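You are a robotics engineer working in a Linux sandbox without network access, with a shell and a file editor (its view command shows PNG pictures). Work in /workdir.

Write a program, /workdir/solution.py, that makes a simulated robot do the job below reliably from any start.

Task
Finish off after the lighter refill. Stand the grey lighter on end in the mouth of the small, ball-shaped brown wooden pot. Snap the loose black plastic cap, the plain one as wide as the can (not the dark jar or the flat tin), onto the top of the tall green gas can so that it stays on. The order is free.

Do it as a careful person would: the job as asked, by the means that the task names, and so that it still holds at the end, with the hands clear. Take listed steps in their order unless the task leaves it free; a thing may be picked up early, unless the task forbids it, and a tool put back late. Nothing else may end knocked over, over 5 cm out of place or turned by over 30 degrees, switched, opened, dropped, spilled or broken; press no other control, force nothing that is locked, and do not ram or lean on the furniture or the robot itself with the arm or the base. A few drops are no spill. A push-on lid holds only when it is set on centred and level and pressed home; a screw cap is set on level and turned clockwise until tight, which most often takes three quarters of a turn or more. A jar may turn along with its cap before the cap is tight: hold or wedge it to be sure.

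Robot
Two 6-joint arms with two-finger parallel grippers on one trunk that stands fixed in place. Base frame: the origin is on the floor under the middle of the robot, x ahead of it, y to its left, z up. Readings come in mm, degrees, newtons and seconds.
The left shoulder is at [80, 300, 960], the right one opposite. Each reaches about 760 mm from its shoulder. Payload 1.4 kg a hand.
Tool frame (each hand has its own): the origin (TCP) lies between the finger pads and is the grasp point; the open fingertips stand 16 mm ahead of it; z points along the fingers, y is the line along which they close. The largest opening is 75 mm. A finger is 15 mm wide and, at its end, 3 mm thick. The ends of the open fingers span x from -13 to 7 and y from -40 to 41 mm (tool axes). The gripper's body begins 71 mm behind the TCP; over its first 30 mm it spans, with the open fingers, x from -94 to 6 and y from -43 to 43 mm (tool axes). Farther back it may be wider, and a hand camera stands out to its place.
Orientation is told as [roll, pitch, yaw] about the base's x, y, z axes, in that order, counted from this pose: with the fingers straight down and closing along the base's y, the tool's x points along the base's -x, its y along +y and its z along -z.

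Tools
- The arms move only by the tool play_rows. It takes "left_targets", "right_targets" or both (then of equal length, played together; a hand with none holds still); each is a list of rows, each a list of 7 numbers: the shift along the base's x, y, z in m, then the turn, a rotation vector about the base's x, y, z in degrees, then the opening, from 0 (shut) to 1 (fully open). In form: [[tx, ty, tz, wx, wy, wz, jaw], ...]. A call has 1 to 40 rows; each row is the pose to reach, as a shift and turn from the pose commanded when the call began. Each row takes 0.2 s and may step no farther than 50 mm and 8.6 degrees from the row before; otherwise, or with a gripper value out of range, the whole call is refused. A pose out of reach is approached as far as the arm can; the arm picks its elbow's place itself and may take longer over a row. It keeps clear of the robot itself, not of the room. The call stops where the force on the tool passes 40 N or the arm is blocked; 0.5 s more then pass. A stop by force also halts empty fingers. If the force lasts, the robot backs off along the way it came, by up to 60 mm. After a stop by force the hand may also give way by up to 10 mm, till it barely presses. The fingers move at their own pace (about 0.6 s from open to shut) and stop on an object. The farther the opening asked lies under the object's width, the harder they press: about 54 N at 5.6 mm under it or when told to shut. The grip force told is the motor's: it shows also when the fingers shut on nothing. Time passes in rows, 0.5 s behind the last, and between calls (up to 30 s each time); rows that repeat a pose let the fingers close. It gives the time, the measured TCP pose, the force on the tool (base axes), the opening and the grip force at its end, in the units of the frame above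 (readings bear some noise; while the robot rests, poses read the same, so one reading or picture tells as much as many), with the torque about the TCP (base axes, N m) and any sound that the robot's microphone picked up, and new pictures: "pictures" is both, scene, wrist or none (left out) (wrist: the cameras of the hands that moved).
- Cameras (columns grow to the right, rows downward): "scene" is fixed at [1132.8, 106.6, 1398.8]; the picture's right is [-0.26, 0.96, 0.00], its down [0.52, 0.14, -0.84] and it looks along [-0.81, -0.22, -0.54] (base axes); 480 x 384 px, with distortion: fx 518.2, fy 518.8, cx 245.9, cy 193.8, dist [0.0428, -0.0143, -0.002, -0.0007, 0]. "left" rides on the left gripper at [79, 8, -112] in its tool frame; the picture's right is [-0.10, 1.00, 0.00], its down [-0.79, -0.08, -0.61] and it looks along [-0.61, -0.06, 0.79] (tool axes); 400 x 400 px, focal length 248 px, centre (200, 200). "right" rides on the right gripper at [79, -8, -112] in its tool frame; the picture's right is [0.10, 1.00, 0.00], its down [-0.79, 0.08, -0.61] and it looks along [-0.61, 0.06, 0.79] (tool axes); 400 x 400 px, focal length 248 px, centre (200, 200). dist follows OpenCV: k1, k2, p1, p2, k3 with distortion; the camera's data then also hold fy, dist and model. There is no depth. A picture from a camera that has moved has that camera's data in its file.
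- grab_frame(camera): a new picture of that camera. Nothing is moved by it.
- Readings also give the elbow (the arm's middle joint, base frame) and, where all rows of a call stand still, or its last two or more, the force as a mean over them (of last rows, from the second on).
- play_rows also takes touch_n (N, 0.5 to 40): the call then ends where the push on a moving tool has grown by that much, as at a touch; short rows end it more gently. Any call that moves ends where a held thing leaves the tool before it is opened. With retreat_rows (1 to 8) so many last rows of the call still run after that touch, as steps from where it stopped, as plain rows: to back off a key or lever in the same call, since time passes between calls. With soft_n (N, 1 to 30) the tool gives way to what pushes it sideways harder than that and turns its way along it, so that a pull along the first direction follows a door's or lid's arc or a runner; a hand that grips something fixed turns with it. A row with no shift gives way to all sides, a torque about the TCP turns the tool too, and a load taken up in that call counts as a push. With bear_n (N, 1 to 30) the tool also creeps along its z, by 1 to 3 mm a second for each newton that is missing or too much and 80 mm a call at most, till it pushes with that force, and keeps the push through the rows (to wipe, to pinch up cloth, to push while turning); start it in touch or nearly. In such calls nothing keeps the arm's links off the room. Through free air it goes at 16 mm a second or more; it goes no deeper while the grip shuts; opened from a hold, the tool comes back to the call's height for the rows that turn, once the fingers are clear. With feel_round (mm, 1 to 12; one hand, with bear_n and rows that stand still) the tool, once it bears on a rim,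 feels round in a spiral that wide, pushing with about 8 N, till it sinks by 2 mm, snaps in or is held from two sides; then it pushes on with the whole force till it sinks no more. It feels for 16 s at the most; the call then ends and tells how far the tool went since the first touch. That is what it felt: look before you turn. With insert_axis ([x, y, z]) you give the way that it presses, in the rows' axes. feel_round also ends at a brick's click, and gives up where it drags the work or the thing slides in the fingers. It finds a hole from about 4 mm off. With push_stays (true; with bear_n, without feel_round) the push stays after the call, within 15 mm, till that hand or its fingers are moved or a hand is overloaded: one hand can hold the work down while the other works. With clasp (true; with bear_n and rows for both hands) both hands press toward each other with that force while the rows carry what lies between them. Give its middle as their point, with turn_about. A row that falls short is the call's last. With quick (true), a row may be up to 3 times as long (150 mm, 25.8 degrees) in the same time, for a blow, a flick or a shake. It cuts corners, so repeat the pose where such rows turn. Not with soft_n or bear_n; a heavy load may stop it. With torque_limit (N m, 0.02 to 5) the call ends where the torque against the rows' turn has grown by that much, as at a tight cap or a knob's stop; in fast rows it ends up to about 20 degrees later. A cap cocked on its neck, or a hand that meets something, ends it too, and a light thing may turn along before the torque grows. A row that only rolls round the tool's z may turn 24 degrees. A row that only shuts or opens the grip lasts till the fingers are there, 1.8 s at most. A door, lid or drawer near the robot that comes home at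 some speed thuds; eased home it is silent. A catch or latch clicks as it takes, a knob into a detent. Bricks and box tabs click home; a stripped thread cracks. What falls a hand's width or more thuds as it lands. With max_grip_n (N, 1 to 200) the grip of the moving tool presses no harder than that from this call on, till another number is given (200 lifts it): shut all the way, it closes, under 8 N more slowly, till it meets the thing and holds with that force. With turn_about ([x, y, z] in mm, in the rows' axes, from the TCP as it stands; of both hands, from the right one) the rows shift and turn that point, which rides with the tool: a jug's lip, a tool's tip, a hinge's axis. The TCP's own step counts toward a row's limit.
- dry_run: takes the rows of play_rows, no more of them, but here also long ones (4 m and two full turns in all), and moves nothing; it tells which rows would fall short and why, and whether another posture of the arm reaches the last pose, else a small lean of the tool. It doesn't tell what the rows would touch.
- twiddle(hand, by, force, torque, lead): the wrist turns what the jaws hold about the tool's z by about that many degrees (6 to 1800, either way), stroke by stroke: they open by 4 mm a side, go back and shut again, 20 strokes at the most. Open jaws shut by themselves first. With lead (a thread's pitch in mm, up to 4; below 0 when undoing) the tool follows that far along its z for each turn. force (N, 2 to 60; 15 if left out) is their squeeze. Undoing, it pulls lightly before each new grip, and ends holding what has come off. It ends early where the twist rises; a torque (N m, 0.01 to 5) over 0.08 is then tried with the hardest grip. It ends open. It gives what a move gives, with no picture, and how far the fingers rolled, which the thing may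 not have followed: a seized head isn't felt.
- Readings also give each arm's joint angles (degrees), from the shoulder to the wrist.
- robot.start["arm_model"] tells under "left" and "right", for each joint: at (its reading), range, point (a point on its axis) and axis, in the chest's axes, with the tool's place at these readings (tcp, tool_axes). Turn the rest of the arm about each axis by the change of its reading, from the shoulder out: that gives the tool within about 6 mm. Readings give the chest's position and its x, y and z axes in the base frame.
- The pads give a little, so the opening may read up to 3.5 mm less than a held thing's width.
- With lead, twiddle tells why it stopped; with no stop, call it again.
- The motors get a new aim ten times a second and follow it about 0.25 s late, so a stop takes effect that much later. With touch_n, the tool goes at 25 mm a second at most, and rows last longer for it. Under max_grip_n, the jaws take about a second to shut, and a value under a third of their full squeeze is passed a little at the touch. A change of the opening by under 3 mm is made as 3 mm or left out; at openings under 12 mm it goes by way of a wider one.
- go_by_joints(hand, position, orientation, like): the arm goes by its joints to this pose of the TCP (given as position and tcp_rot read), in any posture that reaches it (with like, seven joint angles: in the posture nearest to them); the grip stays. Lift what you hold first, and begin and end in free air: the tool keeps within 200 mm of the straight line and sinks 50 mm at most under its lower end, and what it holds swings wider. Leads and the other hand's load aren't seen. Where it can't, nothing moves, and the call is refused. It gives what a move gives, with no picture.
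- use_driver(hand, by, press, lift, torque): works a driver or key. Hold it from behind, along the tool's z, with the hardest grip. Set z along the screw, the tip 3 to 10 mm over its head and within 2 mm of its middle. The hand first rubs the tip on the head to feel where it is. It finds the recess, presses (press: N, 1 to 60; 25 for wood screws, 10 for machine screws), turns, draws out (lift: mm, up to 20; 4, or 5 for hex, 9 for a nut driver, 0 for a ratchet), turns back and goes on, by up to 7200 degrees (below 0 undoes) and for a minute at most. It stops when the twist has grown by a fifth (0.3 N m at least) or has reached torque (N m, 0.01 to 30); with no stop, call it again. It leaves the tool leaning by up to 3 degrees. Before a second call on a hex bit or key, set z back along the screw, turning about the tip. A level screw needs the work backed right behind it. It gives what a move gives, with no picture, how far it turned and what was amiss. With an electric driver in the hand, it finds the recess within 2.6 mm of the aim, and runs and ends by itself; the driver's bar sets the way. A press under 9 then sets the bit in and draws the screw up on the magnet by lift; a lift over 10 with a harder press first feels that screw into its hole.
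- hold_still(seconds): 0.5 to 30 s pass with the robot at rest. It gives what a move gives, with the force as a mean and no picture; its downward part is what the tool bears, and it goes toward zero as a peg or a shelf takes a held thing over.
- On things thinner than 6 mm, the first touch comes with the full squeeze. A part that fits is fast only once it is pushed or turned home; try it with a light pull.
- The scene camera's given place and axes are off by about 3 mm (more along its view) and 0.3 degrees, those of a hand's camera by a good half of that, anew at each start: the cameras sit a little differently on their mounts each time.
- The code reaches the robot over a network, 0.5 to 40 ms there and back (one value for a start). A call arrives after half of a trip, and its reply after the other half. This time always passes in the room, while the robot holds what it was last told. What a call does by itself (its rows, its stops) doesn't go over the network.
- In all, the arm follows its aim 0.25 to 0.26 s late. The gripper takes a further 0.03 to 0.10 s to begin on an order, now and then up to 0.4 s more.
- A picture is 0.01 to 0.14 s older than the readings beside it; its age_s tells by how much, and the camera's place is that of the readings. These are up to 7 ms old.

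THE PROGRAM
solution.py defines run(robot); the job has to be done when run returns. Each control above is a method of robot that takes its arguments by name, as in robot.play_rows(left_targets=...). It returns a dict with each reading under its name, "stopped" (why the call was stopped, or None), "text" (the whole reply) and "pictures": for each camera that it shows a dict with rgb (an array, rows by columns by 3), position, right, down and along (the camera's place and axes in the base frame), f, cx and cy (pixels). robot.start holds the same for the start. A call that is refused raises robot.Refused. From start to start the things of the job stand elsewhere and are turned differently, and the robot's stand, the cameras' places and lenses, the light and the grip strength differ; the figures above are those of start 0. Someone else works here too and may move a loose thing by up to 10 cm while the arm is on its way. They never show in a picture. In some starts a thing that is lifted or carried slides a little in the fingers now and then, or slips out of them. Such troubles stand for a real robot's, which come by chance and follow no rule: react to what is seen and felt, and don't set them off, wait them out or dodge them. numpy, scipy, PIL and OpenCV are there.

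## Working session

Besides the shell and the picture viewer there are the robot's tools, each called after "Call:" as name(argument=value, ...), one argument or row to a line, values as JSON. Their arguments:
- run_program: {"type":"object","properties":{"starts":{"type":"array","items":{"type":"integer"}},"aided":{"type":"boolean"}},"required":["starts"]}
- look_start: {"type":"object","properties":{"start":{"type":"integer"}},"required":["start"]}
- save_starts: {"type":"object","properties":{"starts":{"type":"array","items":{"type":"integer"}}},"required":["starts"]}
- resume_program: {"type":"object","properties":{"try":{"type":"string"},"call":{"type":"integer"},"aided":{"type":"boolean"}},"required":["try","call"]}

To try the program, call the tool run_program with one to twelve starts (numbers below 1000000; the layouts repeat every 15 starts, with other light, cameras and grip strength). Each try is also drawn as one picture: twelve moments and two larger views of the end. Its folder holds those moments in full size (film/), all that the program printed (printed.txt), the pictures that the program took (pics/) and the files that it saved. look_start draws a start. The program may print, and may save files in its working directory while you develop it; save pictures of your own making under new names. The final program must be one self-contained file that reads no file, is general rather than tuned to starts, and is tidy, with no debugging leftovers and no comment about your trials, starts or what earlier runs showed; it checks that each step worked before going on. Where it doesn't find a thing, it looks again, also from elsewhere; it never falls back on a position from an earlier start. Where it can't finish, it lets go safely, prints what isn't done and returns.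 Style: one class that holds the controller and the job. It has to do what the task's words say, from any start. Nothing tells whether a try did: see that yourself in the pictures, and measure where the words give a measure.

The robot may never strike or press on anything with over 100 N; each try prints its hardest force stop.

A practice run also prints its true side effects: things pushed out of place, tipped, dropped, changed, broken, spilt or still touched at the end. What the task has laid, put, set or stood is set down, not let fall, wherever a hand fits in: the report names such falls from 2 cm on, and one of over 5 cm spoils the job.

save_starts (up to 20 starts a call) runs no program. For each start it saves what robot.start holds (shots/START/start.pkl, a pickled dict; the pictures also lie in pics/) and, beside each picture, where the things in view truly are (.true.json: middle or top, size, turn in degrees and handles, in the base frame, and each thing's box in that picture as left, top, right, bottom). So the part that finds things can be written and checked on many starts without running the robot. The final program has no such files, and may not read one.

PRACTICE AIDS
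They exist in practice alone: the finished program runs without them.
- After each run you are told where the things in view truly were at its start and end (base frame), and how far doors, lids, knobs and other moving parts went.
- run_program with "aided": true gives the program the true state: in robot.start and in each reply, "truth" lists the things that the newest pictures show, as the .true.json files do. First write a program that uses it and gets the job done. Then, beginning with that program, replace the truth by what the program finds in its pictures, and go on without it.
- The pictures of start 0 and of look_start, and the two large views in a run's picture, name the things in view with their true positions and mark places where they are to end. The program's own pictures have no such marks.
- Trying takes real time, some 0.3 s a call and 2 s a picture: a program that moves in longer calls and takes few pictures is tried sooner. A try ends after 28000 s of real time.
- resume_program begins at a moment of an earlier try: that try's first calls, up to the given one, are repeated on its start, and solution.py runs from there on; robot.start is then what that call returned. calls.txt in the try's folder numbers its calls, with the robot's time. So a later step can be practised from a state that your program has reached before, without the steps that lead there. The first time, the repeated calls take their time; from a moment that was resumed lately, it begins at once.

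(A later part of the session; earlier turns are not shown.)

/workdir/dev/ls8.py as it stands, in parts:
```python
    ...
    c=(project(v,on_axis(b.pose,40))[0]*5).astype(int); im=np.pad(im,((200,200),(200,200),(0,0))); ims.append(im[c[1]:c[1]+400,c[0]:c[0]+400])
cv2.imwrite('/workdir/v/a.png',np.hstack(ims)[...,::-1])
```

```bash
cd /workdir; cat src/1_head.py src/2_vision.py
```

```text
"""Stand the lighter in the wooden pot and snap the cap onto the gas can.

Things are found by fitting the outlines of their known shapes to the pictures. Every fit also
corrects an estimate of how far each hand truly is from its readings, so that the last look before
a grasp or a placing gives the thing's place relative to the fingers. Units: mm, degrees, newtons.
"""
import contextlib
import itertools
from types import SimpleNamespace

import cv2
import numpy as np
from scipy.linalg import block_diag
from scipy.spatial.transform import Rotation

TABLE = 760.0
TABLE_AREA = np.array([[400.0, -460.0], [840.0, 300.0]])
LAMP = np.array([385.0, 340.0])  # the desk lamp stands beyond this corner
UP = np.array([0.0, 0.0, 1.0])
DOWNWARD = np.diag([-1.0, 1.0, -1.0])
HANDS = ('left', 'right')


# Geometry

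def turn(vector):
    return Rotation.from_rotvec(vector, degrees=True).as_matrix()


def turn_between(start, end):
    return Rotation.from_matrix(end @ start.T).as_rotvec(degrees=True)


def attitude(yaw, pitch, lean=0.0):
    """Tool axes with the fingers raised by pitch from straight down towards the heading yaw."""
    return turn([0, 0, yaw]) @ turn([lean, 0, 0]) @ turn([0, -pitch, 0]) @ DOWNWARD


def heading(vector):
    return np.degrees(np.arctan2(vector[1], vector[0]))


def along(yaw):
    return turn([0, 0, yaw])[:, 0]


def compose(outer, inner):
    return outer[0] @ inner[0], outer[0] @ inner[1] + outer[1]


def invert(pose):
    return pose[0].T, -pose[0].T @ pose[1]


def nudge(pose, twist):
    return turn(twist[:3]) @ pose[0], pose[1] + twist[3:]


def twist_between(start, end):
    return np.r_[turn_between(start[0], end[0]), end[1] - start[1]]


def spread(*sigmas):
    return np.diag(np.square(sigmas, dtype=float))


# Shapes. Each has its origin in the middle of its foot and its z along its axis.

def rings(*profile, flat=1.0, boxy=2.0):
    angle = np.linspace(0, 2 * np.pi, 56, endpoint=False)
    c, s = np.cos(angle), np.sin(angle)
    k = (abs(c) ** boxy + abs(s) ** boxy) ** (-1 / boxy)
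    return np.concatenate([np.c_[flat * r * k * c, r * k * s, np.full_like(c, z)] for r, z in profile])


def contour(points, contrast='any', seen='always', bleed=0.3):
    """The hull of the points is an edge; a bright side bleeds over it by some tenths of a pixel."""
    return SimpleNamespace(points=points, contrast=contrast, seen=seen, bleed=bleed)


CONTRASTS = {'any': None, 'dark inside': np.array([0.58, 0.58, 0.58]), 'green outside': np.array([-1.2, 0.9, 0.3])}
OVAL = dict(flat=0.555, boxy=2.33)
CAN_RIM, CAN_TOP, CAP_SEAT, CAP_HEIGHT, CAP_RADIUS = 175.0, 204.0, 181.0, 36.2, 25.9
POT_FLOOR, POT_HEIGHT, POT_RADIUS = 3.5, 49.3, 27.6
LIGHTER_BODY, LIGHTER_LENGTH, LIGHTER_HALF = 69.1, 80.5, 6.9
TORCH_LENGTH = 115.0
CAP_PROFILE = [(CAP_RADIUS, 0), (CAP_RADIUS, 34.4), (24.0, CAP_HEIGHT)]
BALL = [(np.sqrt(POT_RADIUS ** 2 - (0.94 * (z - 26.4)) ** 2), z) for z in np.linspace(0, POT_HEIGHT, 13)]
SHAPES = {
    'can': [contour(rings((26.1, 0), (26.2, 177), (16.3, 191)), bleed=0.25),
            contour(rings((26.1, CAN_RIM)), 'green outside', 'near side', 0.0)],
    'cap': [contour(rings(*CAP_PROFILE), 'dark inside', bleed=0.45)],
    'pot': [contour(rings(*BALL), 'dark inside'),
            contour(rings((17.1, POT_HEIGHT)), 'dark inside', 'from above')],
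    'lighter': [contour(rings((12.4, 0), (12.4, LIGHTER_BODY), **OVAL), bleed=0.1),
                contour(rings((12.4, 0), **OVAL), 'dark inside', 'from below', 0.1)],
    'torch': [contour(rings((10.0, 0), (10.0, TORCH_LENGTH)), 'dark inside')],
}
CAPPED_CAN = [contour(rings((26.1, 0), *((r, CAP_SEAT + z) for r, z in CAP_PROFILE)), bleed=0.3), SHAPES['can'][1]]
TONES = {'can': 'green', 'cap': 'dark', 'pot': 'brown', 'lighter': 'grey', 'torch': 'black'}
FINGERS_SHUT = np.array([[(203, 162), (185, 185), (140, 252), (130, 292), (203, 292)],
                         [(203, 162), (222, 190), (272, 265), (275, 292), (203, 292)]])
FINGERS_OPEN = np.array([[(136, 156), (110, 182), (35, 240), (0, 285), (128, 285)],
                         [(270, 168), (290, 193), (372, 265), (385, 285), (262, 314)]])
FINGERTIP = np.array([(6, 0, 16), (6, 2.65, 16), (-4, -0.1, 16), (6, 11.4, -30), (-44, -1.1, -27)])
MARGIN = 100


# Vision

def make_view(picture, hand=None, opening=0.0):
    """A picture made ready for measuring, with the pixels that the own gripper leaves free."""
    rgb = np.ascontiguousarray(picture['rgb'])
    focal = np.array([picture['f'], picture.get('fy', picture['f'])])
    centre = np.array([picture['cx'], picture['cy']]) - 0.5
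    if 'dist' in picture:
        matrix = np.array([[focal[0], 0, centre[0]], [0, focal[1], centre[1]], [0, 0, 1]])
        rgb = cv2.undistort(rgb, matrix, np.array(picture['dist']))
    hidden = np.zeros(rgb.shape[:2], np.uint8)
    if hand:
        for finger in FINGERS_SHUT + (FINGERS_OPEN - FINGERS_SHUT) * opening / 75:
            cv2.fillPoly(hidden, [finger.astype(np.int32)], 1)
        hidden[275:] = 1
        hidden = cv2.dilate(hidden[:, ::1 if hand == 'right' else -1].copy(), np.ones((15, 15), np.uint8))
    free = np.pad(1.0 - hidden[3:-3, 3:-3], 3).astype(np.float32)
    soft = cv2.GaussianBlur(rgb.astype(np.float32), (0, 0), 0.8) + 4
    light = soft.mean(2) / np.percentile(soft.mean(2), 90)
    red, blue = np.log(soft[..., 0] / soft[..., 1]), np.log(soft[..., 2] / soft[..., 1])
    tones = {'green': red < -0.05, 'dark': (light < 0.5) & ((red > -0.1) | (blue > -0.1)),
             'black': light < 0.24, 'brown': (light < 0.55) & (red > 0.08),
             'grey': (light > 0.2) & (abs(red - 0.17) < 0.25) & (abs(blue + 0.27) < 0.35)}
    axes = Rotation.from_matrix(np.array([picture['right'], picture['down'], picture['along']]).T).as_matrix()
    image = cv2.GaussianBlur(np.sqrt(rgb.astype(np.float32) + 8), (0, 0), 0.6)
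    return SimpleNamespace(
        shapes=dict(SHAPES), hand=hand, focal=focal, centre=centre, free=free, light=light, maps={},
        tones={name: tone.astype(np.float32) for name, tone in tones.items()},
        image=image, white=2 * np.log(np.percentile(image[:190].mean(2), 90)),
        camera=(axes, np.array(picture['position'], float)))


def project(view, points):
    """Pixels and depths of points."""
    local = (points - view.camera[1]) @ view.camera[0]
    depth = np.maximum(local[..., 2:], 10)
    return local[..., :2] / depth * view.focal + view.centre, depth


def sample(image, pixels):
    grid = pixels.astype(np.float32).reshape(len(pixels), -1, 2)
    return cv2.remap(image, grid, None, cv2.INTER_LINEAR).reshape(pixels.shape[:-1] + image.shape[2:])


def outline(view, shape, pose, most=160):
    """Points along the shape's visible edges, with their outward normals in the picture."""
    axes, origin = pose
    eye = (view.camera[1] - origin) @ axes
    found = []
    for part in shape:
        slope = (eye[2] - part.points[0, 2]) / np.linalg.norm(eye)
        if part.seen == 'from above' and slope < 0.1 or part.seen == 'from below' and slope > -0.1:
            continue
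        pixels, depth = project(view, part.points @ axes.T + origin)
        hull = cv2.convexHull(pixels.astype(np.float32), returnPoints=False)[:, 0]
        after = np.roll(hull, -1)
        side = pixels[after] - pixels[hull]
        length = np.hypot(*side.T) + 1e-9
        ends = np.cumsum(length)
        marks = np.arange(0, ends[-1], max(2.5, ends[-1] / most))
        i = np.searchsorted(ends, marks)
        share = ((ends[i] - marks) / length[i])[:, None]
        first, second = share / depth[hull[i]], (1 - share) / depth[after[i]]
        points = (part.points[hull[i]] * first + part.points[after[i]] * second) / (first + second)
        normals = side[i, ::-1] * [1, -1] / length[i, None]
        keep = (points[:, :2] * (eye - points)[:, :2]).sum(1) > 0 if part.seen == 'near side' else slice(None)
        if len(points[keep]):
            found.append((part, points[keep] @ axes.T + origin, normals[keep]))
    return found


def find_edges(view, part, pixels, normals, reach):
    """Offset to the likeliest edge along each normal, and how clear that edge is."""
    steps = np.arange(-reach - 1, reach + 1.01, 0.5)
    across = np.array([-1, 0, 1])[:, None, None] * (normals[:, ::-1] * [1, -1])
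    profile = sample(view.image, pixels[:, None] + steps[:, None] * normals[:, None] + across[:, :, None]).mean(0)
    change, steps = profile[:, 2:] - profile[:, :-2], steps[2:-2]
    contrast = CONTRASTS[part.contrast]
    strength = np.linalg.norm(change, axis=2) if contrast is None else np.maximum(change @ contrast, 0)
    before, here, behind = strength[:, :-2], strength[:, 1:-1], strength[:, 2:]
    merit = (here > before) * (here >= behind) * here / (here + 1) * np.exp(-0.5 * (steps / reach) ** 2)
    rows, best = np.arange(len(merit)), merit.argmax(1)
    a, b, c = before[rows, best], here[rows, best], behind[rows, best]
    offset = steps[best] + 0.25 * np.clip((a - c) / np.minimum(a - 2 * b + c, -1e-6), -1, 1)
    return offset + part.bleed, b * b / (b * b + 0.25 ** 2) * (merit.max(1) > 0)


def fit_outline(view, shape, pose, prior, covariance):
    """Pull the shape from the pose onto the picture's edges, held by a Gaussian prior on its twist."""
    stiffness = np.linalg.inv(covariance)
    for reach in (5, 4, 3, 2.5, 2, 1.5, 1.5):
        slopes, offsets, clarity, free = [], [], [], []
        for part, points, normals in outline(view, shape, pose):
            pixels, depth = project(view, points)
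            lateral = normals * view.focal / depth
            inward = -(normals * (pixels - view.centre)).sum(1) / depth[:, 0]
            push = np.c_[lateral, inward] @ view.camera[0].T
            slopes.append(np.c_[np.radians(np.cross(points - pose[1], push)), push])
            offset, clear = find_edges(view, part, pixels, normals, reach)
            free.append(sample(view.free, pixels) > 0.99)
            offsets.append(offset)
            clarity.append(clear * free[-1])
        slopes, offsets, clarity, free = map(np.concatenate, (slopes, offsets, clarity, free))
        pull, step = stiffness @ twist_between(pose, prior), np.zeros(6)
        for _ in range(4):
            weight = clarity / (1 + (2.5 * (offsets - slopes @ step) / reach) ** 2) ** 2
            information = slopes.T @ (slopes * weight[:, None]) + stiffness
            step = np.linalg.solve(information, slopes.T @ (weight * offsets) + pull)
        pose = nudge(pose, step)
    twist = twist_between(prior, pose)
    match = (clarity * (abs(offsets - slopes @ step) < 0.9)).sum() / max(free.sum(), 30)
    return SimpleNamespace(pose=pose, twist=twist, covariance=np.linalg.inv(information), match=match,
                           shown=free.mean(), surprise=np.sqrt(twist @ stiffness @ twist))


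def response_maps(view, kind):
    """Padded maps of a tone, or of how well each pixel suits an edge in each of 16 directions."""
    if kind not in view.maps:
        if kind in view.tones:
            maps = view.tones[kind][None]
        else:
            smooth = cv2.GaussianBlur(view.image, (0, 0), 1.0)
            slope = np.stack([cv2.Sobel(smooth, cv2.CV_32F, *order) / 8 for order in ((1, 0), (0, 1))], 2)
            if CONTRASTS[kind] is None:
                strongest = np.square(slope).sum(2, keepdims=True).argmax(3)[..., None]
                slope = np.take_along_axis(slope, strongest, 3)[..., 0] * 1.7
            else:
                slope = slope @ CONTRASTS[kind]
            slope = slope / np.sqrt(np.square(slope).sum(2, keepdims=True) + 0.2 ** 2)
            angle = np.arange(16) * np.pi / 8
            maps = np.tensordot(np.c_[np.cos(angle), np.sin(angle)], slope, (1, 2)).astype(np.float32)
            maps = abs(maps) if CONTRASTS[kind] is None else np.maximum(maps, 0)
            maps = np.square(np.square(maps))
        maps = maps * view.free + 0.3 * (1 - view.free)
        view.maps[kind] = np.pad(maps, ((0, 0), (MARGIN,) * 2, (MARGIN,) * 2), constant_values=0.3)
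    return view.maps[kind]


def slide(view, name, pose, window):
    """The best score of the shape slid about the picture by up to window pixels, and its pose there."""
    parts = outline(view, view.shapes[name], pose, most=36)
    steps = np.arange(-window, window + 1, 2)
    width = view.free.shape[1] + 2 * MARGIN
    shifts = (steps[:, None] * width + steps).ravel()

    def total(kind, layers, pixels):
        maps = response_maps(view, kind)
        column, row = np.clip(pixels.round() + MARGIN, window, np.array(maps.shape[:0:-1]) - window - 1).astype(int).T
        return maps.ravel()[((layers * maps.shape[1] + row) * width + column)[:, None] + shifts].sum(0)

    score = count = 0
    for part, points, normals in parts:
        pixels = project(view, points)[0]
        weight = np.hypot(*np.diff(pixels, axis=0).T).sum() / len(pixels) + 1e-6
        layers = np.round(np.arctan2(normals[:, 1], normals[:, 0]) * 8 / np.pi).astype(int) % 16
        score, count = score + weight * total(part.contrast, layers, pixels), count + weight * len(pixels)
    border = parts[0][1][::2]
    inside = project(view, 0.55 * border + 0.45 * border.mean(0))[0]
    score = score / count * (0.4 + 0.6 * total(TONES[name], 0, inside) / len(inside))
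    row, column = divmod(score.argmax(), len(steps))
    depth = project(view, border.mean(0))[1]
    shift = view.camera[0][:, :2] @ (np.array([steps[column], steps[row]]) / view.focal * depth)
    return score.max(), (pose[0], pose[1] + shift)


def shade(view, image, pose, points):
    """Values of an image at those points of a thing that are in sight."""
    pixels = project(view, points @ pose[0].T + pose[1])[0]
    return sample(image, pixels)[sample(view.free, pixels) > 0.99]


def looks_right(view, name, pose):
    """From 0 to 1, how well the inside of a fitted outline suits the thing."""
    border = (outline(view, view.shapes[name], pose)[0][1] - pose[1]) @ pose[0]
    middle = border.mean(0)
    inside = np.concatenate([middle + k * (border - middle) for k in (0.25, 0.5, 0.75)])
    tone = shade(view, view.tones[TONES[name]], pose, inside)
    return min(tone.mean() / {'can': 0.2, 'cap': 0.55}.get(name, 0.8), 1) if len(tone) >= 10 else 0.0


def end_light(view, pose, height, wall, unseen):
    """The brightness in the middle of a thing's upper end as a share of that on its wall's near side."""
    eye = (view.camera[1] - on_axis(pose, height)) @ pose[0]
    end = shade(view, view.light, pose, rings(*((radius, height) for radius in (4, 8, 11))))
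    side = shade(view, view.light, pose, wall[wall[:, :2] @ eye[:2] > 14 * np.hypot(*eye[:2])])
    seen = eye[2] > 0.37 * np.linalg.norm(eye) and len(end) > 50 and len(side) > 5
    return np.median(end) / np.median(side) if seen else unseen


def mouth_light(view, pose):
    return end_light(view, pose, POT_HEIGHT, rings((25, 36), (23, 41)), 0.0)


def pot_likeness(view, pose):
    """From 0 to 1, how much the mouth looks like an empty hole."""
    return np.interp(mouth_light(view, pose), (0.6, 0.9), (1, 0))


def cap_likeness(view, pose):
    """From 0 to 1, how much the upper end looks closed."""
    return np.interp(end_light(view, pose, CAP_HEIGHT, rings((25, 14), (25, 22)), 1.0), (0.6, 0.9), (0, 1))


def torch_likeness(view, pose):
    """Whether all of the black rod is seen against the table, where no strip of the dark trunk can pass for it."""
    eye = view.camera[1]
    sight = on_axis(pose, TORCH_LENGTH) - eye
    return float(eye[0] + sight[0] * (TABLE - eye[2]) / sight[2] > TABLE_AREA[0, 0])


def shoulder_hidden(view, pose):
    """Whether something colourless covers the can's brass shoulder."""
    eye, shoulder = (view.camera[1] - pose[1]) @ pose[0], rings((21, 185), (19, 188), (17, 190))
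    colour = shade(view, view.image, pose, shoulder[shoulder[:, :2] @ eye[:2] > 0])
    return len(colour) >= 20 and np.median(colour[:, 0] / colour[:, 2]) < 1.21


def end_for_end(pose):
    """The lighter's pose with its body in the same place and its head at the other end."""
    return pose[0] * [1, -1, -1], on_axis(pose, LIGHTER_BODY)


def lighter_likeness(view, pose):
    """From 0 to 1, how well a face shows a plain grey body with a label, a distinct foot and a head
    with a black lever beside a bright shield."""
    zs, ys = np.arange(-9, 80, 2.0), np.linspace(-10, 10, 11)
    top = np.sign((view.camera[1] - pose[1]) @ pose[0][:, 0])
    face = np.stack([np.full((len(zs), len(ys)), 4 * top), *np.meshgrid(ys, zs)], 2)
    pixels = project(view, face @ pose[0].T + pose[1])[0]
    if sample(view.free, pixels).min() < 0.99:
        return 0.0
    colour = 2 * np.log(sample(view.image, pixels))
    head, colour = colour[zs > 68].mean(2), colour[:, 1:-1]
    plain = colour[(abs(zs - 12) < 6) | (abs(zs - 59) < 7)]
    body = plain.mean(0)
    red, green, blue = body.mean(0)
    warmth = np.clip(green - blue, 0.1, 0.42)
    foot = np.linalg.norm(colour[zs < 4] - colour[abs(zs - 7) < 3].mean(0), axis=2)
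    label = (colour[abs(zs - 35) < 15] - body)[:, 2:-2].mean(2)
    cues = [((plain - body).std(), (0.055, 0.13), (1, 0.3)),
            (np.ptp(body.mean(1)), (0.4, 0.7), (1, 0.5)),
            (np.hypot(red - green - 0.72 * warmth, green - blue - warmth), (0.08, 0.2), (1, 0.3)),
            (body.mean() - view.white, (-1.1, -0.7, -0.03, 0.15), (0.4, 1, 1, 0.5)),
            (np.sqrt(np.square(label).mean()), (0.03, 0.08), (0.55, 1)),
            (np.median(foot.max(0)), (0.15, 0.5), (0.3, 1)),
            (np.ptp(head), (0.3, 0.9), (0.4, 1)),
            (head.max() - body.mean(), (0, 0.3, 0.6), (0.55, 0.93, 1)),
            (abs(head - head[:, ::-1])[1:-1].mean(), (0.1, 0.5), (0.88, 1))]
    return np.prod([np.interp(*cue) for cue in cues])


def locate(view, name, guesses, window, expect, judge=None):
    """The best fit of a thing from the most promising guessed poses; expect gives a guess its prior."""
    def rated(pose):
        prior = expect(pose)
        fit = fit_outline(view, view.shapes[name], pose, prior.pose, prior.covariance)
        fit.prior = prior
        fit.merit = fit.match * looks_right(view, name, fit.pose) * np.interp(fit.shown, (0.15, 0.4), (0, 1))
        fit.merit *= np.interp(fit.surprise, (3.5, 7), (1, 0.4)) * (judge(view, fit.pose) if judge else 1)
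        return fit

    ranked = []
    for pose in guesses:
        pixels, depth = project(view, SHAPES[name][0].points[::14] @ pose[0].T + pose[1])
        beyond = np.maximum(-pixels, pixels - view.free.shape[::-1]).max(1)
        if depth.min() > 15 and beyond.min() < 0:
            pixel_window = int(np.clip(window * view.focal[0] / depth.mean(), 4, MARGIN // 2))
            ranked.append(slide(view, name, pose, pixel_window // 2 * 2))
    ranked.sort(key=lambda entry: -entry[0])
    fits, tried = [], []
    for _, pose in ranked:
        if len(fits) >= max(12, len(guesses) // 30):
            break
        if sum(np.linalg.norm(pose[1] - place) < 25 for place in tried) < 4:
            tried.append(pose[1])
            fits.append(rated(pose))
    if judge is lighter_likeness:
        for fit in sorted(fits, key=lambda fit: -fit.match - 2 * fit.merit)[:8]:
            for pose in (fit.pose, end_for_end(fit.pose)):
                fits += [rated((pose[0], on_axis(pose, z))) for z in (-8, 0, 8)]
    return max(fits, key=lambda fit: fit.merit, default=SimpleNamespace(merit=0.0, shown=0.0))


def blank_out(view, name, pose):
    """Keep the pixels of a thing out of all further fits in a view."""
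    pixels = project(view, view.shapes[name][0].points @ pose[0].T + pose[1])[0]
    cover = cv2.fillConvexPoly(np.zeros_like(view.free), cv2.convexHull(pixels.astype(np.int32)), 1)
    view.free, view.maps = view.free * (1 - cv2.dilate(cover, np.ones((7, 7)))), {}


def measure_mount(picture, camera, opening):
    """Where the open fingertips appear in the tool frame, seen by a camera at its told place in it."""
    view = make_view(picture)
    view.camera, view.free[192:] = camera, 0
    shape = [contour((FINGERTIP + [0, opening / 2, 0]) * [1, side, 1], 'dark inside') for side in (-1, 1)]
    prior, covariance = (np.eye(3), np.zeros(3)), spread(0.15, 0.15, 0.15, 1.8, 1.8, 1.8)
    starts = [(np.eye(3), camera[0] @ [x, y, 0]) for x in (-2.5, 0, 2.5) for y in (-2.5, 0, 2.5)]
    return max((fit_outline(view, shape, pose, prior, covariance) for pose in starts), key=lambda fit: fit.match)


def bare_table(view, xs, ys):
    """For each point of a grid on the table, its distance from the border of the widest plain patch."""
    pixels = project(view, np.stack([*np.meshgrid(xs, ys, indexing='ij'), np.full((len(xs), len(ys)), TABLE)], 2))[0]
    smooth = cv2.GaussianBlur(view.image, (0, 0), 1.5)
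    slope = np.hypot(*(cv2.Sobel(smooth, cv2.CV_32F, *order) / 8 for order in ((1, 0), (0, 1)))).max(2)
    plain = np.pad((sample(slope, pixels) < 0.07) & (sample(view.free, pixels) > 0.99), 1)
    count, labels = cv2.connectedComponents(plain.astype(np.uint8), connectivity=4)
    weight = np.bincount(labels.ravel(), np.pad(sample(view.light, pixels), 1).ravel() ** 3 * plain.ravel(), count)
    patch = (plain & (labels == weight.argmax())).astype(np.uint8)
    return cv2.distanceTransform(patch, cv2.DIST_L2, 5)[1:-1, 1:-1] * (xs[1] - xs[0])
```

```bash
cd /workdir; cat src/3_arm.py; ls runs/072_start565022/film; ls dev; cat dev/rj.py
```

```text
# Kinematics

JOINTS = [0, 1, 3, 4, 5, 6]
STIFFNESS = np.array([80.0, 80.0, 80.0, 10.0, 10.0, 10.0])
PLAY = np.array([0.3, 0.75, 0.45, 0.4, 0.3, 0.15])
EASY_RANGE = np.array([[-180, -180, 27, -81, -180, -117], [180, 180, 180, 81, 180, 117]])
CAMERA_RADIUS, REACH = 18, 705
STRIDE = np.array([2.4, 2.6, 3.2, 5.0, 5.0, 6.0])
PAD, TIP = np.array([3.0, 0.0, 12.0]), np.array([5.0, 0.0, 16.0])
LENS, SIGHT = np.array([79.0, 0.0, -112.0]), np.array([-0.31, 0.0, 0.95])


def other(hand):
    return HANDS[hand == HANDS[0]]


def make_arm(start, hand):
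    model, chest = start['arm_model'][hand], np.array(start['chest position'])
    axes, ranges = np.array(model['axis'])[JOINTS], np.array(model['range'])[JOINTS].T
    return SimpleNamespace(
        home=np.array(model['at'])[JOINTS], range=ranges, limits=np.clip(ranges, *EASY_RANGE),
        points=np.array(model['point'])[JOINTS] + chest, axes=axes / np.linalg.norm(axes, axis=1, keepdims=True),
        tool=(Rotation.from_matrix(np.array(model['tool_axes']).T).as_matrix(), np.array(model['tcp']) + chest))


def forward(arm, joints):
    """The tool's pose, its twist for each degree of each joint, and where the joints lie."""
    pose, points, axes = (np.eye(3), np.zeros(3)), [], []
    for point, axis, swing in zip(arm.points, arm.axes, turn(arm.axes * (joints - arm.home)[:, None])):
        points.append(pose[0] @ point + pose[1])
        axes.append(pose[0] @ axis)
        pose = compose(pose, (swing, point - swing @ point))
    pose = compose(pose, arm.tool)
    return pose, np.c_[axes, np.radians(np.cross(axes, pose[1] - np.array(points)))].T, points


def inverse(arm, pose, joints, margin=1.5, mm_per_degree=3.0):
    """The joint angles nearest the given ones for a pose, and by how much they miss it."""
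    scale = np.repeat([mm_per_degree, 1.0], 3)
    for _ in range(40):
        reached, jacobian, _ = forward(arm, joints)
        miss, jacobian = twist_between(reached, pose) * scale, jacobian * scale[:, None]
        step = np.linalg.solve(jacobian.T @ jacobian + 0.02 * np.eye(6), jacobian.T @ miss)
        moved = np.clip(joints + step / max(1, abs(step).max() / 20), arm.limits[0] + margin, arm.limits[1] - margin)
        if abs(moved - joints).max() < 0.003:
            break
        joints = moved
    return joints, np.linalg.norm(miss)


def bent(arm, joints, point, force):
    """The angles to aim at so that the soft joints, held at these, push a point of the tool upwards with a force."""
    pose, jacobian, _ = forward(arm, joints)
    levers = np.degrees(jacobian[5] + np.radians(np.cross(jacobian[:3].T, pose[0] @ point))[:, 2]) / 1000
    return joints + np.degrees(levers * force / STIFFNESS)


def hand_balls(hand, opening):
    """Balls (x, y, z, radius) in the tool frame that cover the fingers, the gripper, the wrist and the camera."""
    w, lens = opening / 2, 7.5 if hand == 'left' else -7.5
    chains = [[(-44, 0, -110, 36), (-44, 0, -230, 38)],
              [(6, 0, -110, 12), (79, lens, -112, 12), (79, lens, -112, CAMERA_RADIUS)]]
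    for side in (-1, 1):
        chains += [np.array(chain) * [1, side, 1, 1] for chain in (
            [(5, w + 1, 15, 1.5), (-3, w + 1, 15, 1.5), (-42, w + 4, -27, 4), (-88, w + 8, -50, 7), (-88, 37, -76, 6),
             (-88, 37, -95, 6), (0, 37, -95, 6)],
            [(5, w + 1, 15, 1.5), (1, w + 6, -30, 6), (2, w + 11, -64, 11), (-88, w + 8, -58, 9)])]
    return np.concatenate([np.linspace(a, b, 7) for chain in chains for a, b in zip(chain, chain[1:])])


def clearance(balls, middle, radius, top):
    """The least distance from the balls to an upright cylinder."""
    side, above = np.hypot(*(balls[:, :2] - middle[:2]).T) - radius, balls[:, 2] - top
    distance = np.hypot(np.maximum(side, 0), np.maximum(above, 0)) + np.minimum(np.maximum(side, above), 0)
    return (distance - balls[:, 3]).min()


def between(start, end, mm, degrees):
    """Poses along the straight way from one pose to another, no farther apart than given."""
    twist = twist_between(start, end)
    count = int(max(np.linalg.norm(twist[:3]) / degrees, np.linalg.norm(twist[3:]) / mm)) + 1
    return [nudge(start, twist * (i + 1) / count) for i in range(count)]


def sweep(stops, pace=1.0):
    """Joint angles in small strides from the first stop through the others."""
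    return [joints for start, end in zip(stops, stops[1:])
            for joints in np.linspace(start, end, int(abs((end - start) / STRIDE).max() / pace) + 2)[1:]]


def shifted(pose, back=0.0, up=0.0):
    """A tool pose drawn back against its heading and raised."""
    return pose[0], pose[1] - back * along(heading(pose[0][:, 1]) - 90) + up * UP


def pinch(point, yaw, pitch, lean=0.0):
    """The tool pose with the pads over the point and the lowest corner of the fingertips at its height."""
    axes = attitude(yaw, pitch, lean)
    offset = axes @ PAD
    offset[2] = min((axes @ corner)[2] for corner in ((6, 0, 16), (-4, 0, 16)))
    return axes, point - offset


def standing(point, height=0.0):
    return np.eye(3), np.array([point[0], point[1], TABLE + 0.4 + height])


def lying(point, yaw, radius):
    return turn([0, 0, yaw]) @ turn([0, 90, 0]), np.array([point[0], point[1], TABLE + 0.4 + radius])


def on_axis(pose, distance):
    return pose[1] + distance * pose[0][:, 2]

00_0s.png
01_21s.png
02_45s.png
03_77s.png
04_106s.png
05_129s.png
06_164s.png
07_200s.png
08_259s.png
09_335s.png
10_394s.png
11_480s.png
a1.py
ba.py
base.py
br.py
cal1.pkl
cal1.py
cal2.py
cal2_0.5.pkl
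cal2_1.pkl
cal3.py
col.py
crop.py
e1.py
e2.py
e3.py
e4.py
e5.py
e50.py
e51.py
e52.py
e53.py
e6.py
e68.py
e69.py
e7.py
e72.py
e8.py
e9.py
ed.py
fault.py
fr.py
fv.py
gp.py
gs.py
jl.py
kin.py
lc.py
lg.pkl
lg.py
lg2.pkl
lg2.py
lg3.pkl
lg3.py
lg3b.py
lg4.py
lg5.pkl
lg5.py
lg6.py
lg7.py
lib.py
lift.py
ls1.py
ls2.py
ls3.out
ls3.py
ls4.out
ls4.py
ls5.py
ls6.out
ls6.py
ls7.py
ls8.py
ls9.py
ls_a.pkl
lsr_new1.pkl
lsr_new2.pkl
lsr_old.pkl
lv.py
m1.py
m50.py
mk1.py
mk2.py
mk3.py
mk4.py
mkf.py
mkg.py
mkh.py
mkh2.py
mkt.py
mkw.py
mkx.py
mkx2.py
mkx3.py
mkx4.py
mock.py
mont.py
nz.py
oc.py
oc2.pkl
oc2.py
oc3.py
ov.py
pnp.py
px.py
q.py
q1.py
q2.py
q3.py
q4.py
q5.py
q6.py
q7.py
r1.py
r2.py
rj.py
rp.py
sc.py
sc2.py
scc.py
scv.py
se.py
sh.py
sheet.py
short.py
sm.py
sq.py
st.py
sw.py
t1.py
t2.py
t3.py
t4.py
tor.py
tor2.py
tp.py
tt.py
vis0.py
vis1.py
why.py
wrap.py
"""replay of left-hand pictures of a final-build run from their json files"""
import sys,pickle,json,cv2,numpy as np
src=''.join(open(f).read() for f in sorted(__import__('glob').glob('/workdir/src/*.py')))
exec(src)
start=pickle.load(open('/workdir/shots/137732/start.pkl','rb'))
D='/workdir/runs/064_start137732/pics/'
class R:
    Refused=KeyError
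    def __init__(s): s.start=start
    def grab_frame(s,camera): return {'pictures':{camera:s.pic}}
rob=R(); job=Job(rob)
def campose(p): return Rotation.from_matrix(np.array([p['right'],p['down'],p['along']]).T).as_matrix(),np.array(p['position'],float)
cit={h:compose(invert(job.read_pose(h)),campose(start['pictures'][h])) for h in HANDS}
def setpic(n,hand,w):
    p=json.load(open(f'{D}{n:03d}_{hand}.json')); p['rgb']=cv2.imread(f'{D}{n:03d}_{hand}.png')[:,:,::-1]; rob.pic=p
    if hand=='scene': return
    pose=compose(campose(p),invert(cit[hand])); arm=job.arms[hand]; j0=job.joints(hand)
    j=inverse(arm,pose,np.r_[job.bearing(hand,pose[1]),arm.home[1:]],-20)[0]
    r=dict(job.reading); a=np.zeros(7); a[JOINTS]=j
    r[hand+'_joint angles']=a; r[hand+'_position']=pose[1]; r[hand+'_tcp_rot']=Rotation.from_matrix(pose[0]@DOWNWARD.T).as_euler('xyz',degrees=True); r[hand+'_grip_width']=w
    job.reading=r; job.fade(hand,np.exp(-np.linalg.norm(j-j0)/60))
def rep(n):
    for name in job.places:
        f=job.match(job.view,name)
        if hasattr(f,'pose'): print(n,name,'merit %.2f m %.2f sh %.2f look %.2f sur %.1f'%(f.merit,f.match,f.shown,looks_right(job.view,name,f.pose),f.surprise),job.places[name][1].round())
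job.assume('can',standing([501,66]),3); job.assume('cap',standing([602,-96]),3); job.assume('pot',standing([582,-260]),4)
for n in (78,82,84,86,89,91):
    setpic(n,'left',75.1); print(n,job.observe('left'))
arm=job.arms['left']; axes,foot=job.places['cap']; axes=turn([0,0,heading(job.tool('left')[0][:,1])-90])
grip=compose(invert(job.tool('left')),(axes,foot)); arm.load='cap'; arm.grip=arm.seat=grip[0],grip[1]-[0,on_axis(grip,18)[1],0]; job.forget('cap')
setpic(94,'left',48.6); job.look('left'); print(arm.grip[1])
for n in (98,100):
    setpic(n,'left',48.6); print(n,job.observe('left')); rep(n); print(compose(job.tool('left'),arm.grip)[1]-job.places['can'][1])
print('--- phantom')
job=Job(rob); setpic(1,'scene',0); print(job.observe('scene',['can','pot','cap','torch']),{k:v[1].round() for k,v in job.places.items()})
job.assume('can',standing([501,66]),3)
setpic(130,'right',75.1); print(job.observe('right')); job.forget('can'); job.capped=True
_loc=locate
def locate(view,name,*a,**k):
    f=_loc(view,name,*a,**k)
    if name=='can' and hasattr(f,'pose'): print('   ',name,'merit %.2f m %.2f sh %.2f sur %.1f'%(f.merit,f.match,f.shown,f.surprise),f.pose[1].round(), 'green',round(looks_right(view,name,f.pose),2))
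    return f
for n,c in ((163,'right'),(152,'scene'),(137,'right'),(140,'right'),(142,'right'),(144,'right'),(146,'right'),(149,'right'),(151,'right'),(155,'left')):
    setpic(n,c,75.1); print(n,job.observe(c,['can']))
    if 'can' in job.places: job.forget('can')
```

```bash
cd /workdir; cat > dev/pm.py <<'E'
"""montage of a final-build run's pics: pm.py RUNDIR cols scale n n ..."""
import sys,glob,cv2,numpy as np
d,cols,sc=sys.argv[1],int(sys.argv[2]),float(sys.argv[3])
ims=[]
for n in sys.argv[4:]:
    f=glob.glob(f'/workdir/runs/{d}/pics/{int(n):03d}_*.png')[0]
    im=cv2.imread(f)[:300,:400]
    im=cv2.resize(im,None,fx=sc,fy=sc,interpolation=cv2.INTER_CUBIC)
    cv2.putText(im,f.split('/')[-1][:-4],(3,14),0,0.5,(0,0,255),1)
    ims.append(im)
while len(ims)%cols: ims.append(np.zeros_like(ims[0]))
cv2.imwrite('/workdir/v/a.png',np.vstack([np.hstack(ims[i:i+cols]) for i in range(0,len(ims),cols)]))
E
python3 dev/pm.py 072_start565022 4 1.0 92 96 98 101 103 105 107 109 111 115 118 121 123 126 128 130
```

```text
(no output)
```

View /workdir/v/a.png

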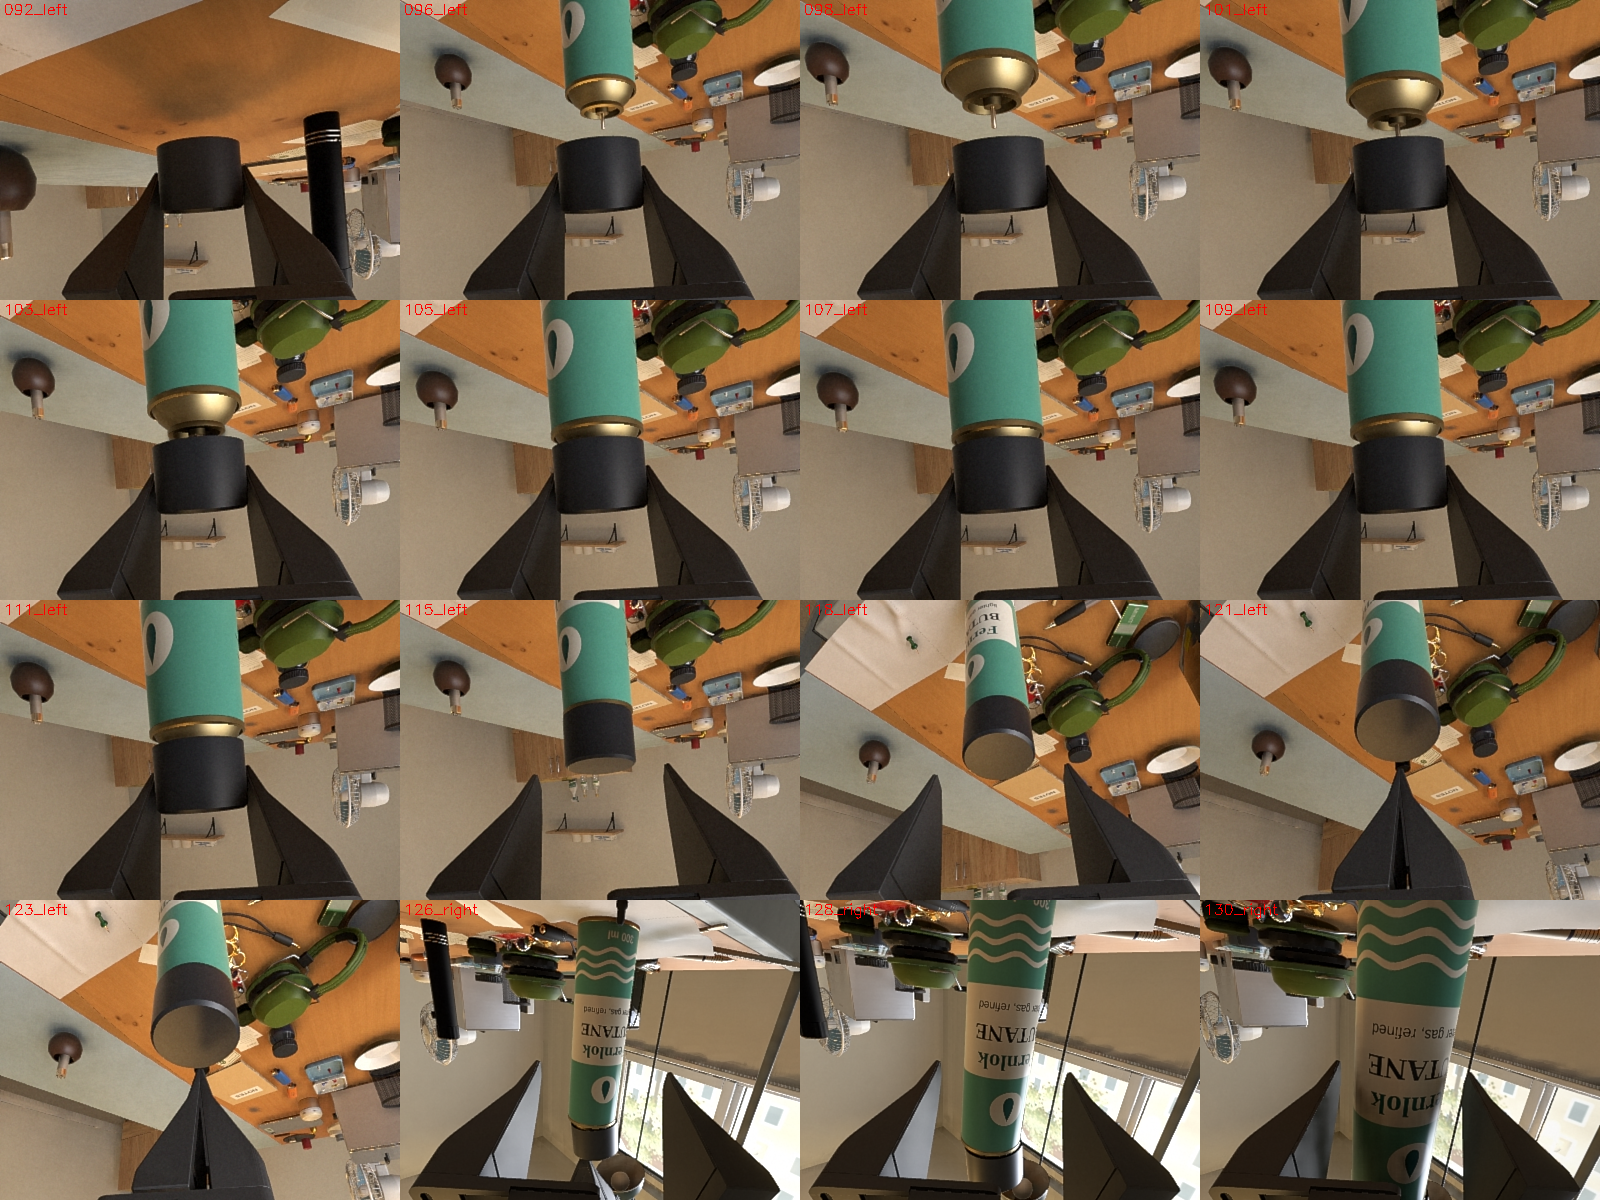

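```bash
cd /workdir; cat > dev/pz.py <<'E'
"""zoomed montage: pz.py RUNDIR cols scale n:x:y ... (crop 130x130 about x,y)"""
import sys,glob,cv2,numpy as np
d,cols,sc=sys.argv[1],int(sys.argv[2]),float(sys.argv[3])
ims=[]
for a in sys.argv[4:]:
    n,x,y=map(int,a.split(':'))
    f=glob.glob(f'/workdir/runs/{d}/pics/{int(n):03d}_*.png')[0]
    im=cv2.imread(f); im=cv2.copyMakeBorder(im,70,70,70,70,0)[y:y+140,x:x+140]
    im=(255*(im/255.)**0.7).astype(np.uint8)[::-1,::-1]
    im=cv2.resize(im,None,fx=sc,fy=sc,interpolation=cv2.INTER_CUBIC)
    cv2.putText(im,f.split('/')[-1][:-4],(3,14),0,0.5,(0,0,255),1)
    ims.append(im)
while len(ims)%cols: ims.append(np.zeros_like(ims[0]))
cv2.imwrite('/workdir/v/a.png',np.vstack([np.hstack(ims[i:i+cols]) for i in range(0,len(ims),cols)]))
E
python3 dev/pz.py 072_start565022 4 2.8 107:200:160 109:200:160 111:200:160 115:200:130 118:200:120 126:200:230 128:200:250 139:200:120 155:200:230 157:200:250 182:200:230 268:200:120
```

```text
(no output)
```

View /workdir/v/a.png

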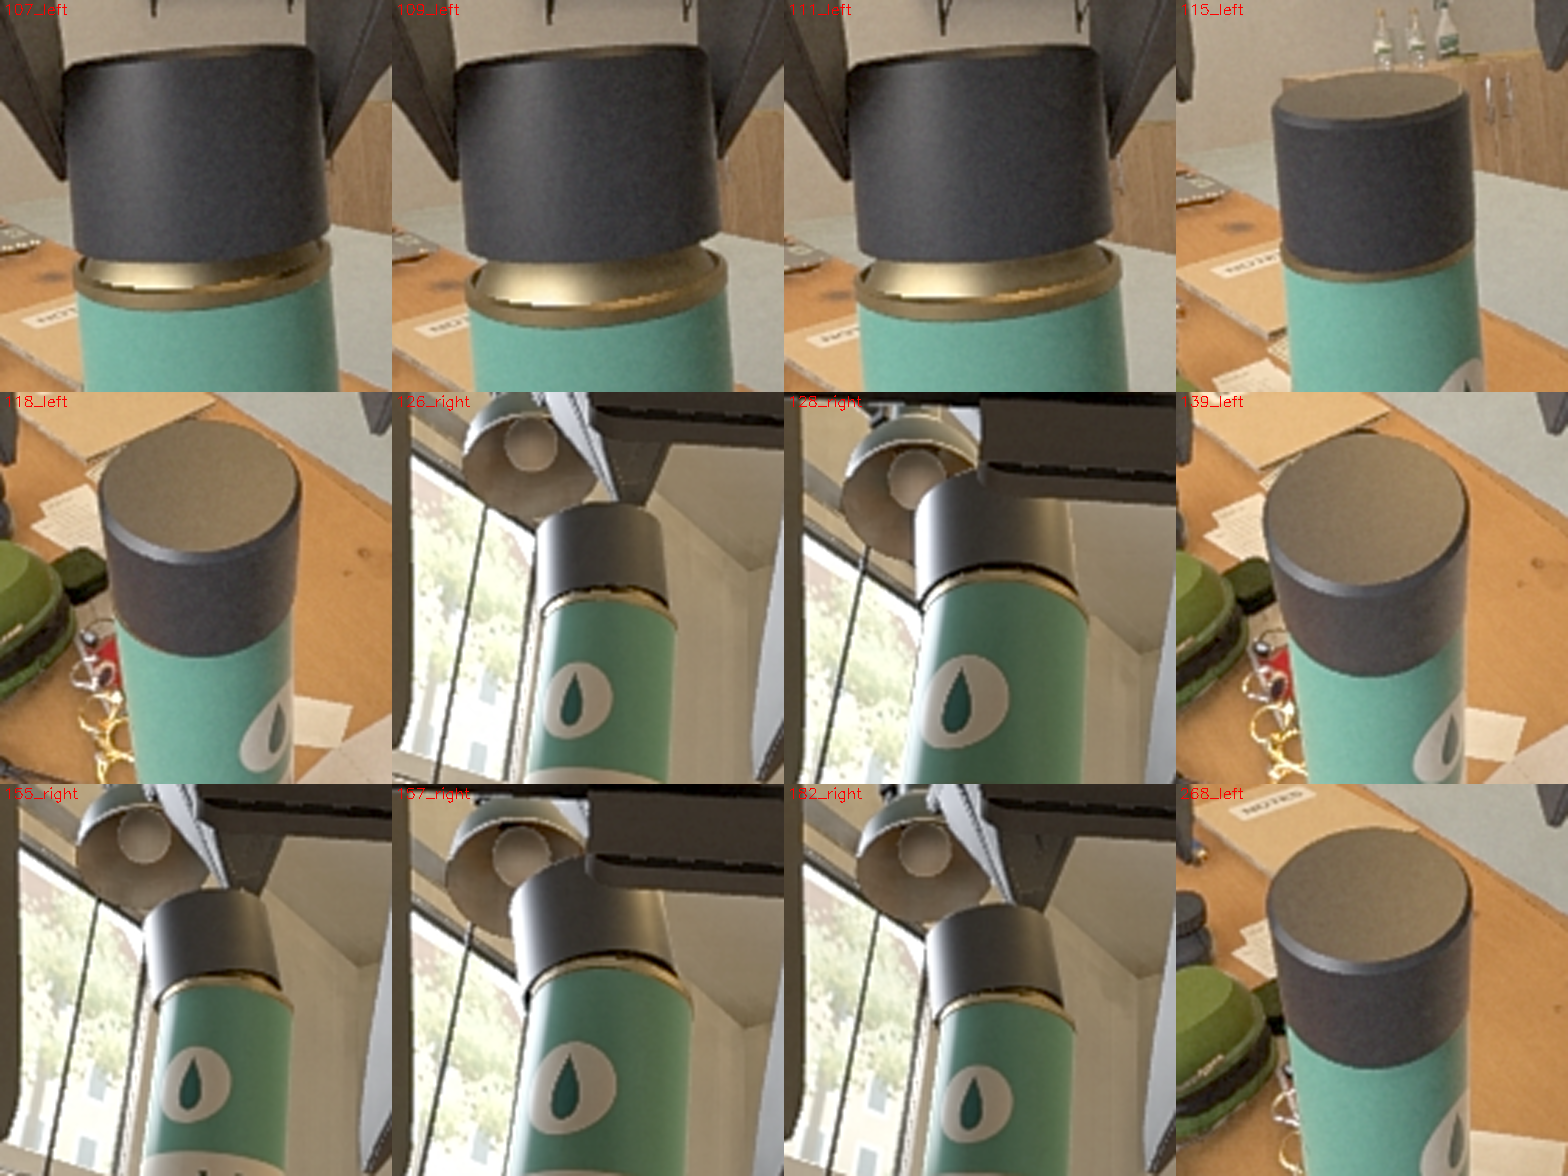

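```bash
cd /workdir; for d in runs/0[4-7]*_start*; do n=$(grep -c "does not snap" $d/printed.txt); nd=$(grep -c "Not done" $d/printed.txt); s=${d##*start}; l=$((s%15)); has=$( [ -f $d/log.txt ] && echo L || echo -); echo -n "${d#runs/}(l$l,$has):$n$( [ $nd -gt 0 ] && echo X) "; done | sed 's/_start/:/g' | fold -w 200; echo
```

```text
040:10(l10,L):0 040:11(l11,L):0 041:1(l1,-):0 041:13(l13,-):0 041:2(l2,-):0 041:5(l5,-):0 042:12544(l4,-):0 042:303538(l13,-):0 042:316524(l9,-):0 042:39728(l8,-):0 042:450015(l0,-):0X 042:534937(l7,-
):0 042:592893(l3,-):0 042:594995(l5,-):0 042:651029(l14,-):0 042:886006(l1,-):0 042:902462(l2,-):0 042:995307(l12,-):0 043:450015(l0,L):0 043:534937(l7,L):0 043:734512(l7,L):0 043:882178(l13,L):0 043
:995307(l12,L):0 044:275005(l10,L):0 044:310445(l5,L):0 044:606(l6,L):0 045:450015(l0,L):0 045:534937(l7,L):0 045:734512(l7,L):0 045:995307(l12,L):0 046:450015(l0,L):0 046:534937(l7,L):0 046:734512(l7
,L):0 046:776843(l8,L):0 046:882178(l13,L):0 046:995307(l12,L):0 047:450015(l0,-):0 047:734512(l7,-):0 047:776843(l8,-):0 047:882178(l13,-):0 048:776843(l8,L):0 049:776843(l8,-):0 050:776843(l8,-):0 0
51:776843(l8,-):0 052:450015(l0,L):0 052:734512(l7,L):0 052:882178(l13,L):0 053:450015(l0,L):0 053:534937(l7,L):0 053:882178(l13,L):0 054:450015(l0,L):0 054:534937(l7,L):0 054:882178(l13,L):0 055:8821
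78(l13,-):0 056:882178(l13,-):0 057:882178(l13,-):0 058:450015(l0,L):0 058:534937(l7,L):0 058:995307(l12,L):0 059:755590(l10,L):1 059:770795(l5,L):0 059:783469(l4,L):0 059:805107(l12,L):0 059:862920(l
0,L):0 059:909872(l2,L):1 059:979214(l14,L):0 059:982438(l13,L):0 060:166522(l7,L):0 060:240759(l9,L):0X 060:276113(l8,L):0 060:293613(l3,L):0 060:317581(l1,L):0 060:490318(l13,L):0 060:583161(l6,L):0
 060:809201(l11,L):0 061:276113(l8,L):0 061:490318(l13,L):0 061:809201(l11,L):0 062:203967(l12,L):0 062:490318(l13,L):0 062:989226(l6,L):0 063:240759(l9,L):0 064:137732(l2,-):0X 064:215056(l1,-):0 064
:279101(l11,-):0 064:31574(l14,-):0 064:412104(l9,-):1 064:483075(l0,-):0 064:542065(l10,-):0 064:617585(l5,-):0 064:634534(l4,-):0 064:690223(l13,-):0 064:919422(l12,-):0 064:985867(l7,-):0 065:13773
2(l2,L):0 066:137732(l2,-):0 067:137732(l2,-):0 069:10(l10,L):0 069:13(l13,L):0 069:137732(l2,L):0 069:4(l4,L):0 069:7(l7,L):0 070:137732(l2,L):0 070:4(l4,L):0 070:7(l7,L):0 071:1(l1,-):0 072:28273(l1
3,-):0 072:406534(l4,-):0 072:524677(l7,-):1 072:565022(l2,-):8X 072:643611(l6,-):0 072:746813(l8,-):0 072:822789(l9,-):0 072:90476(l11,-):1 
```

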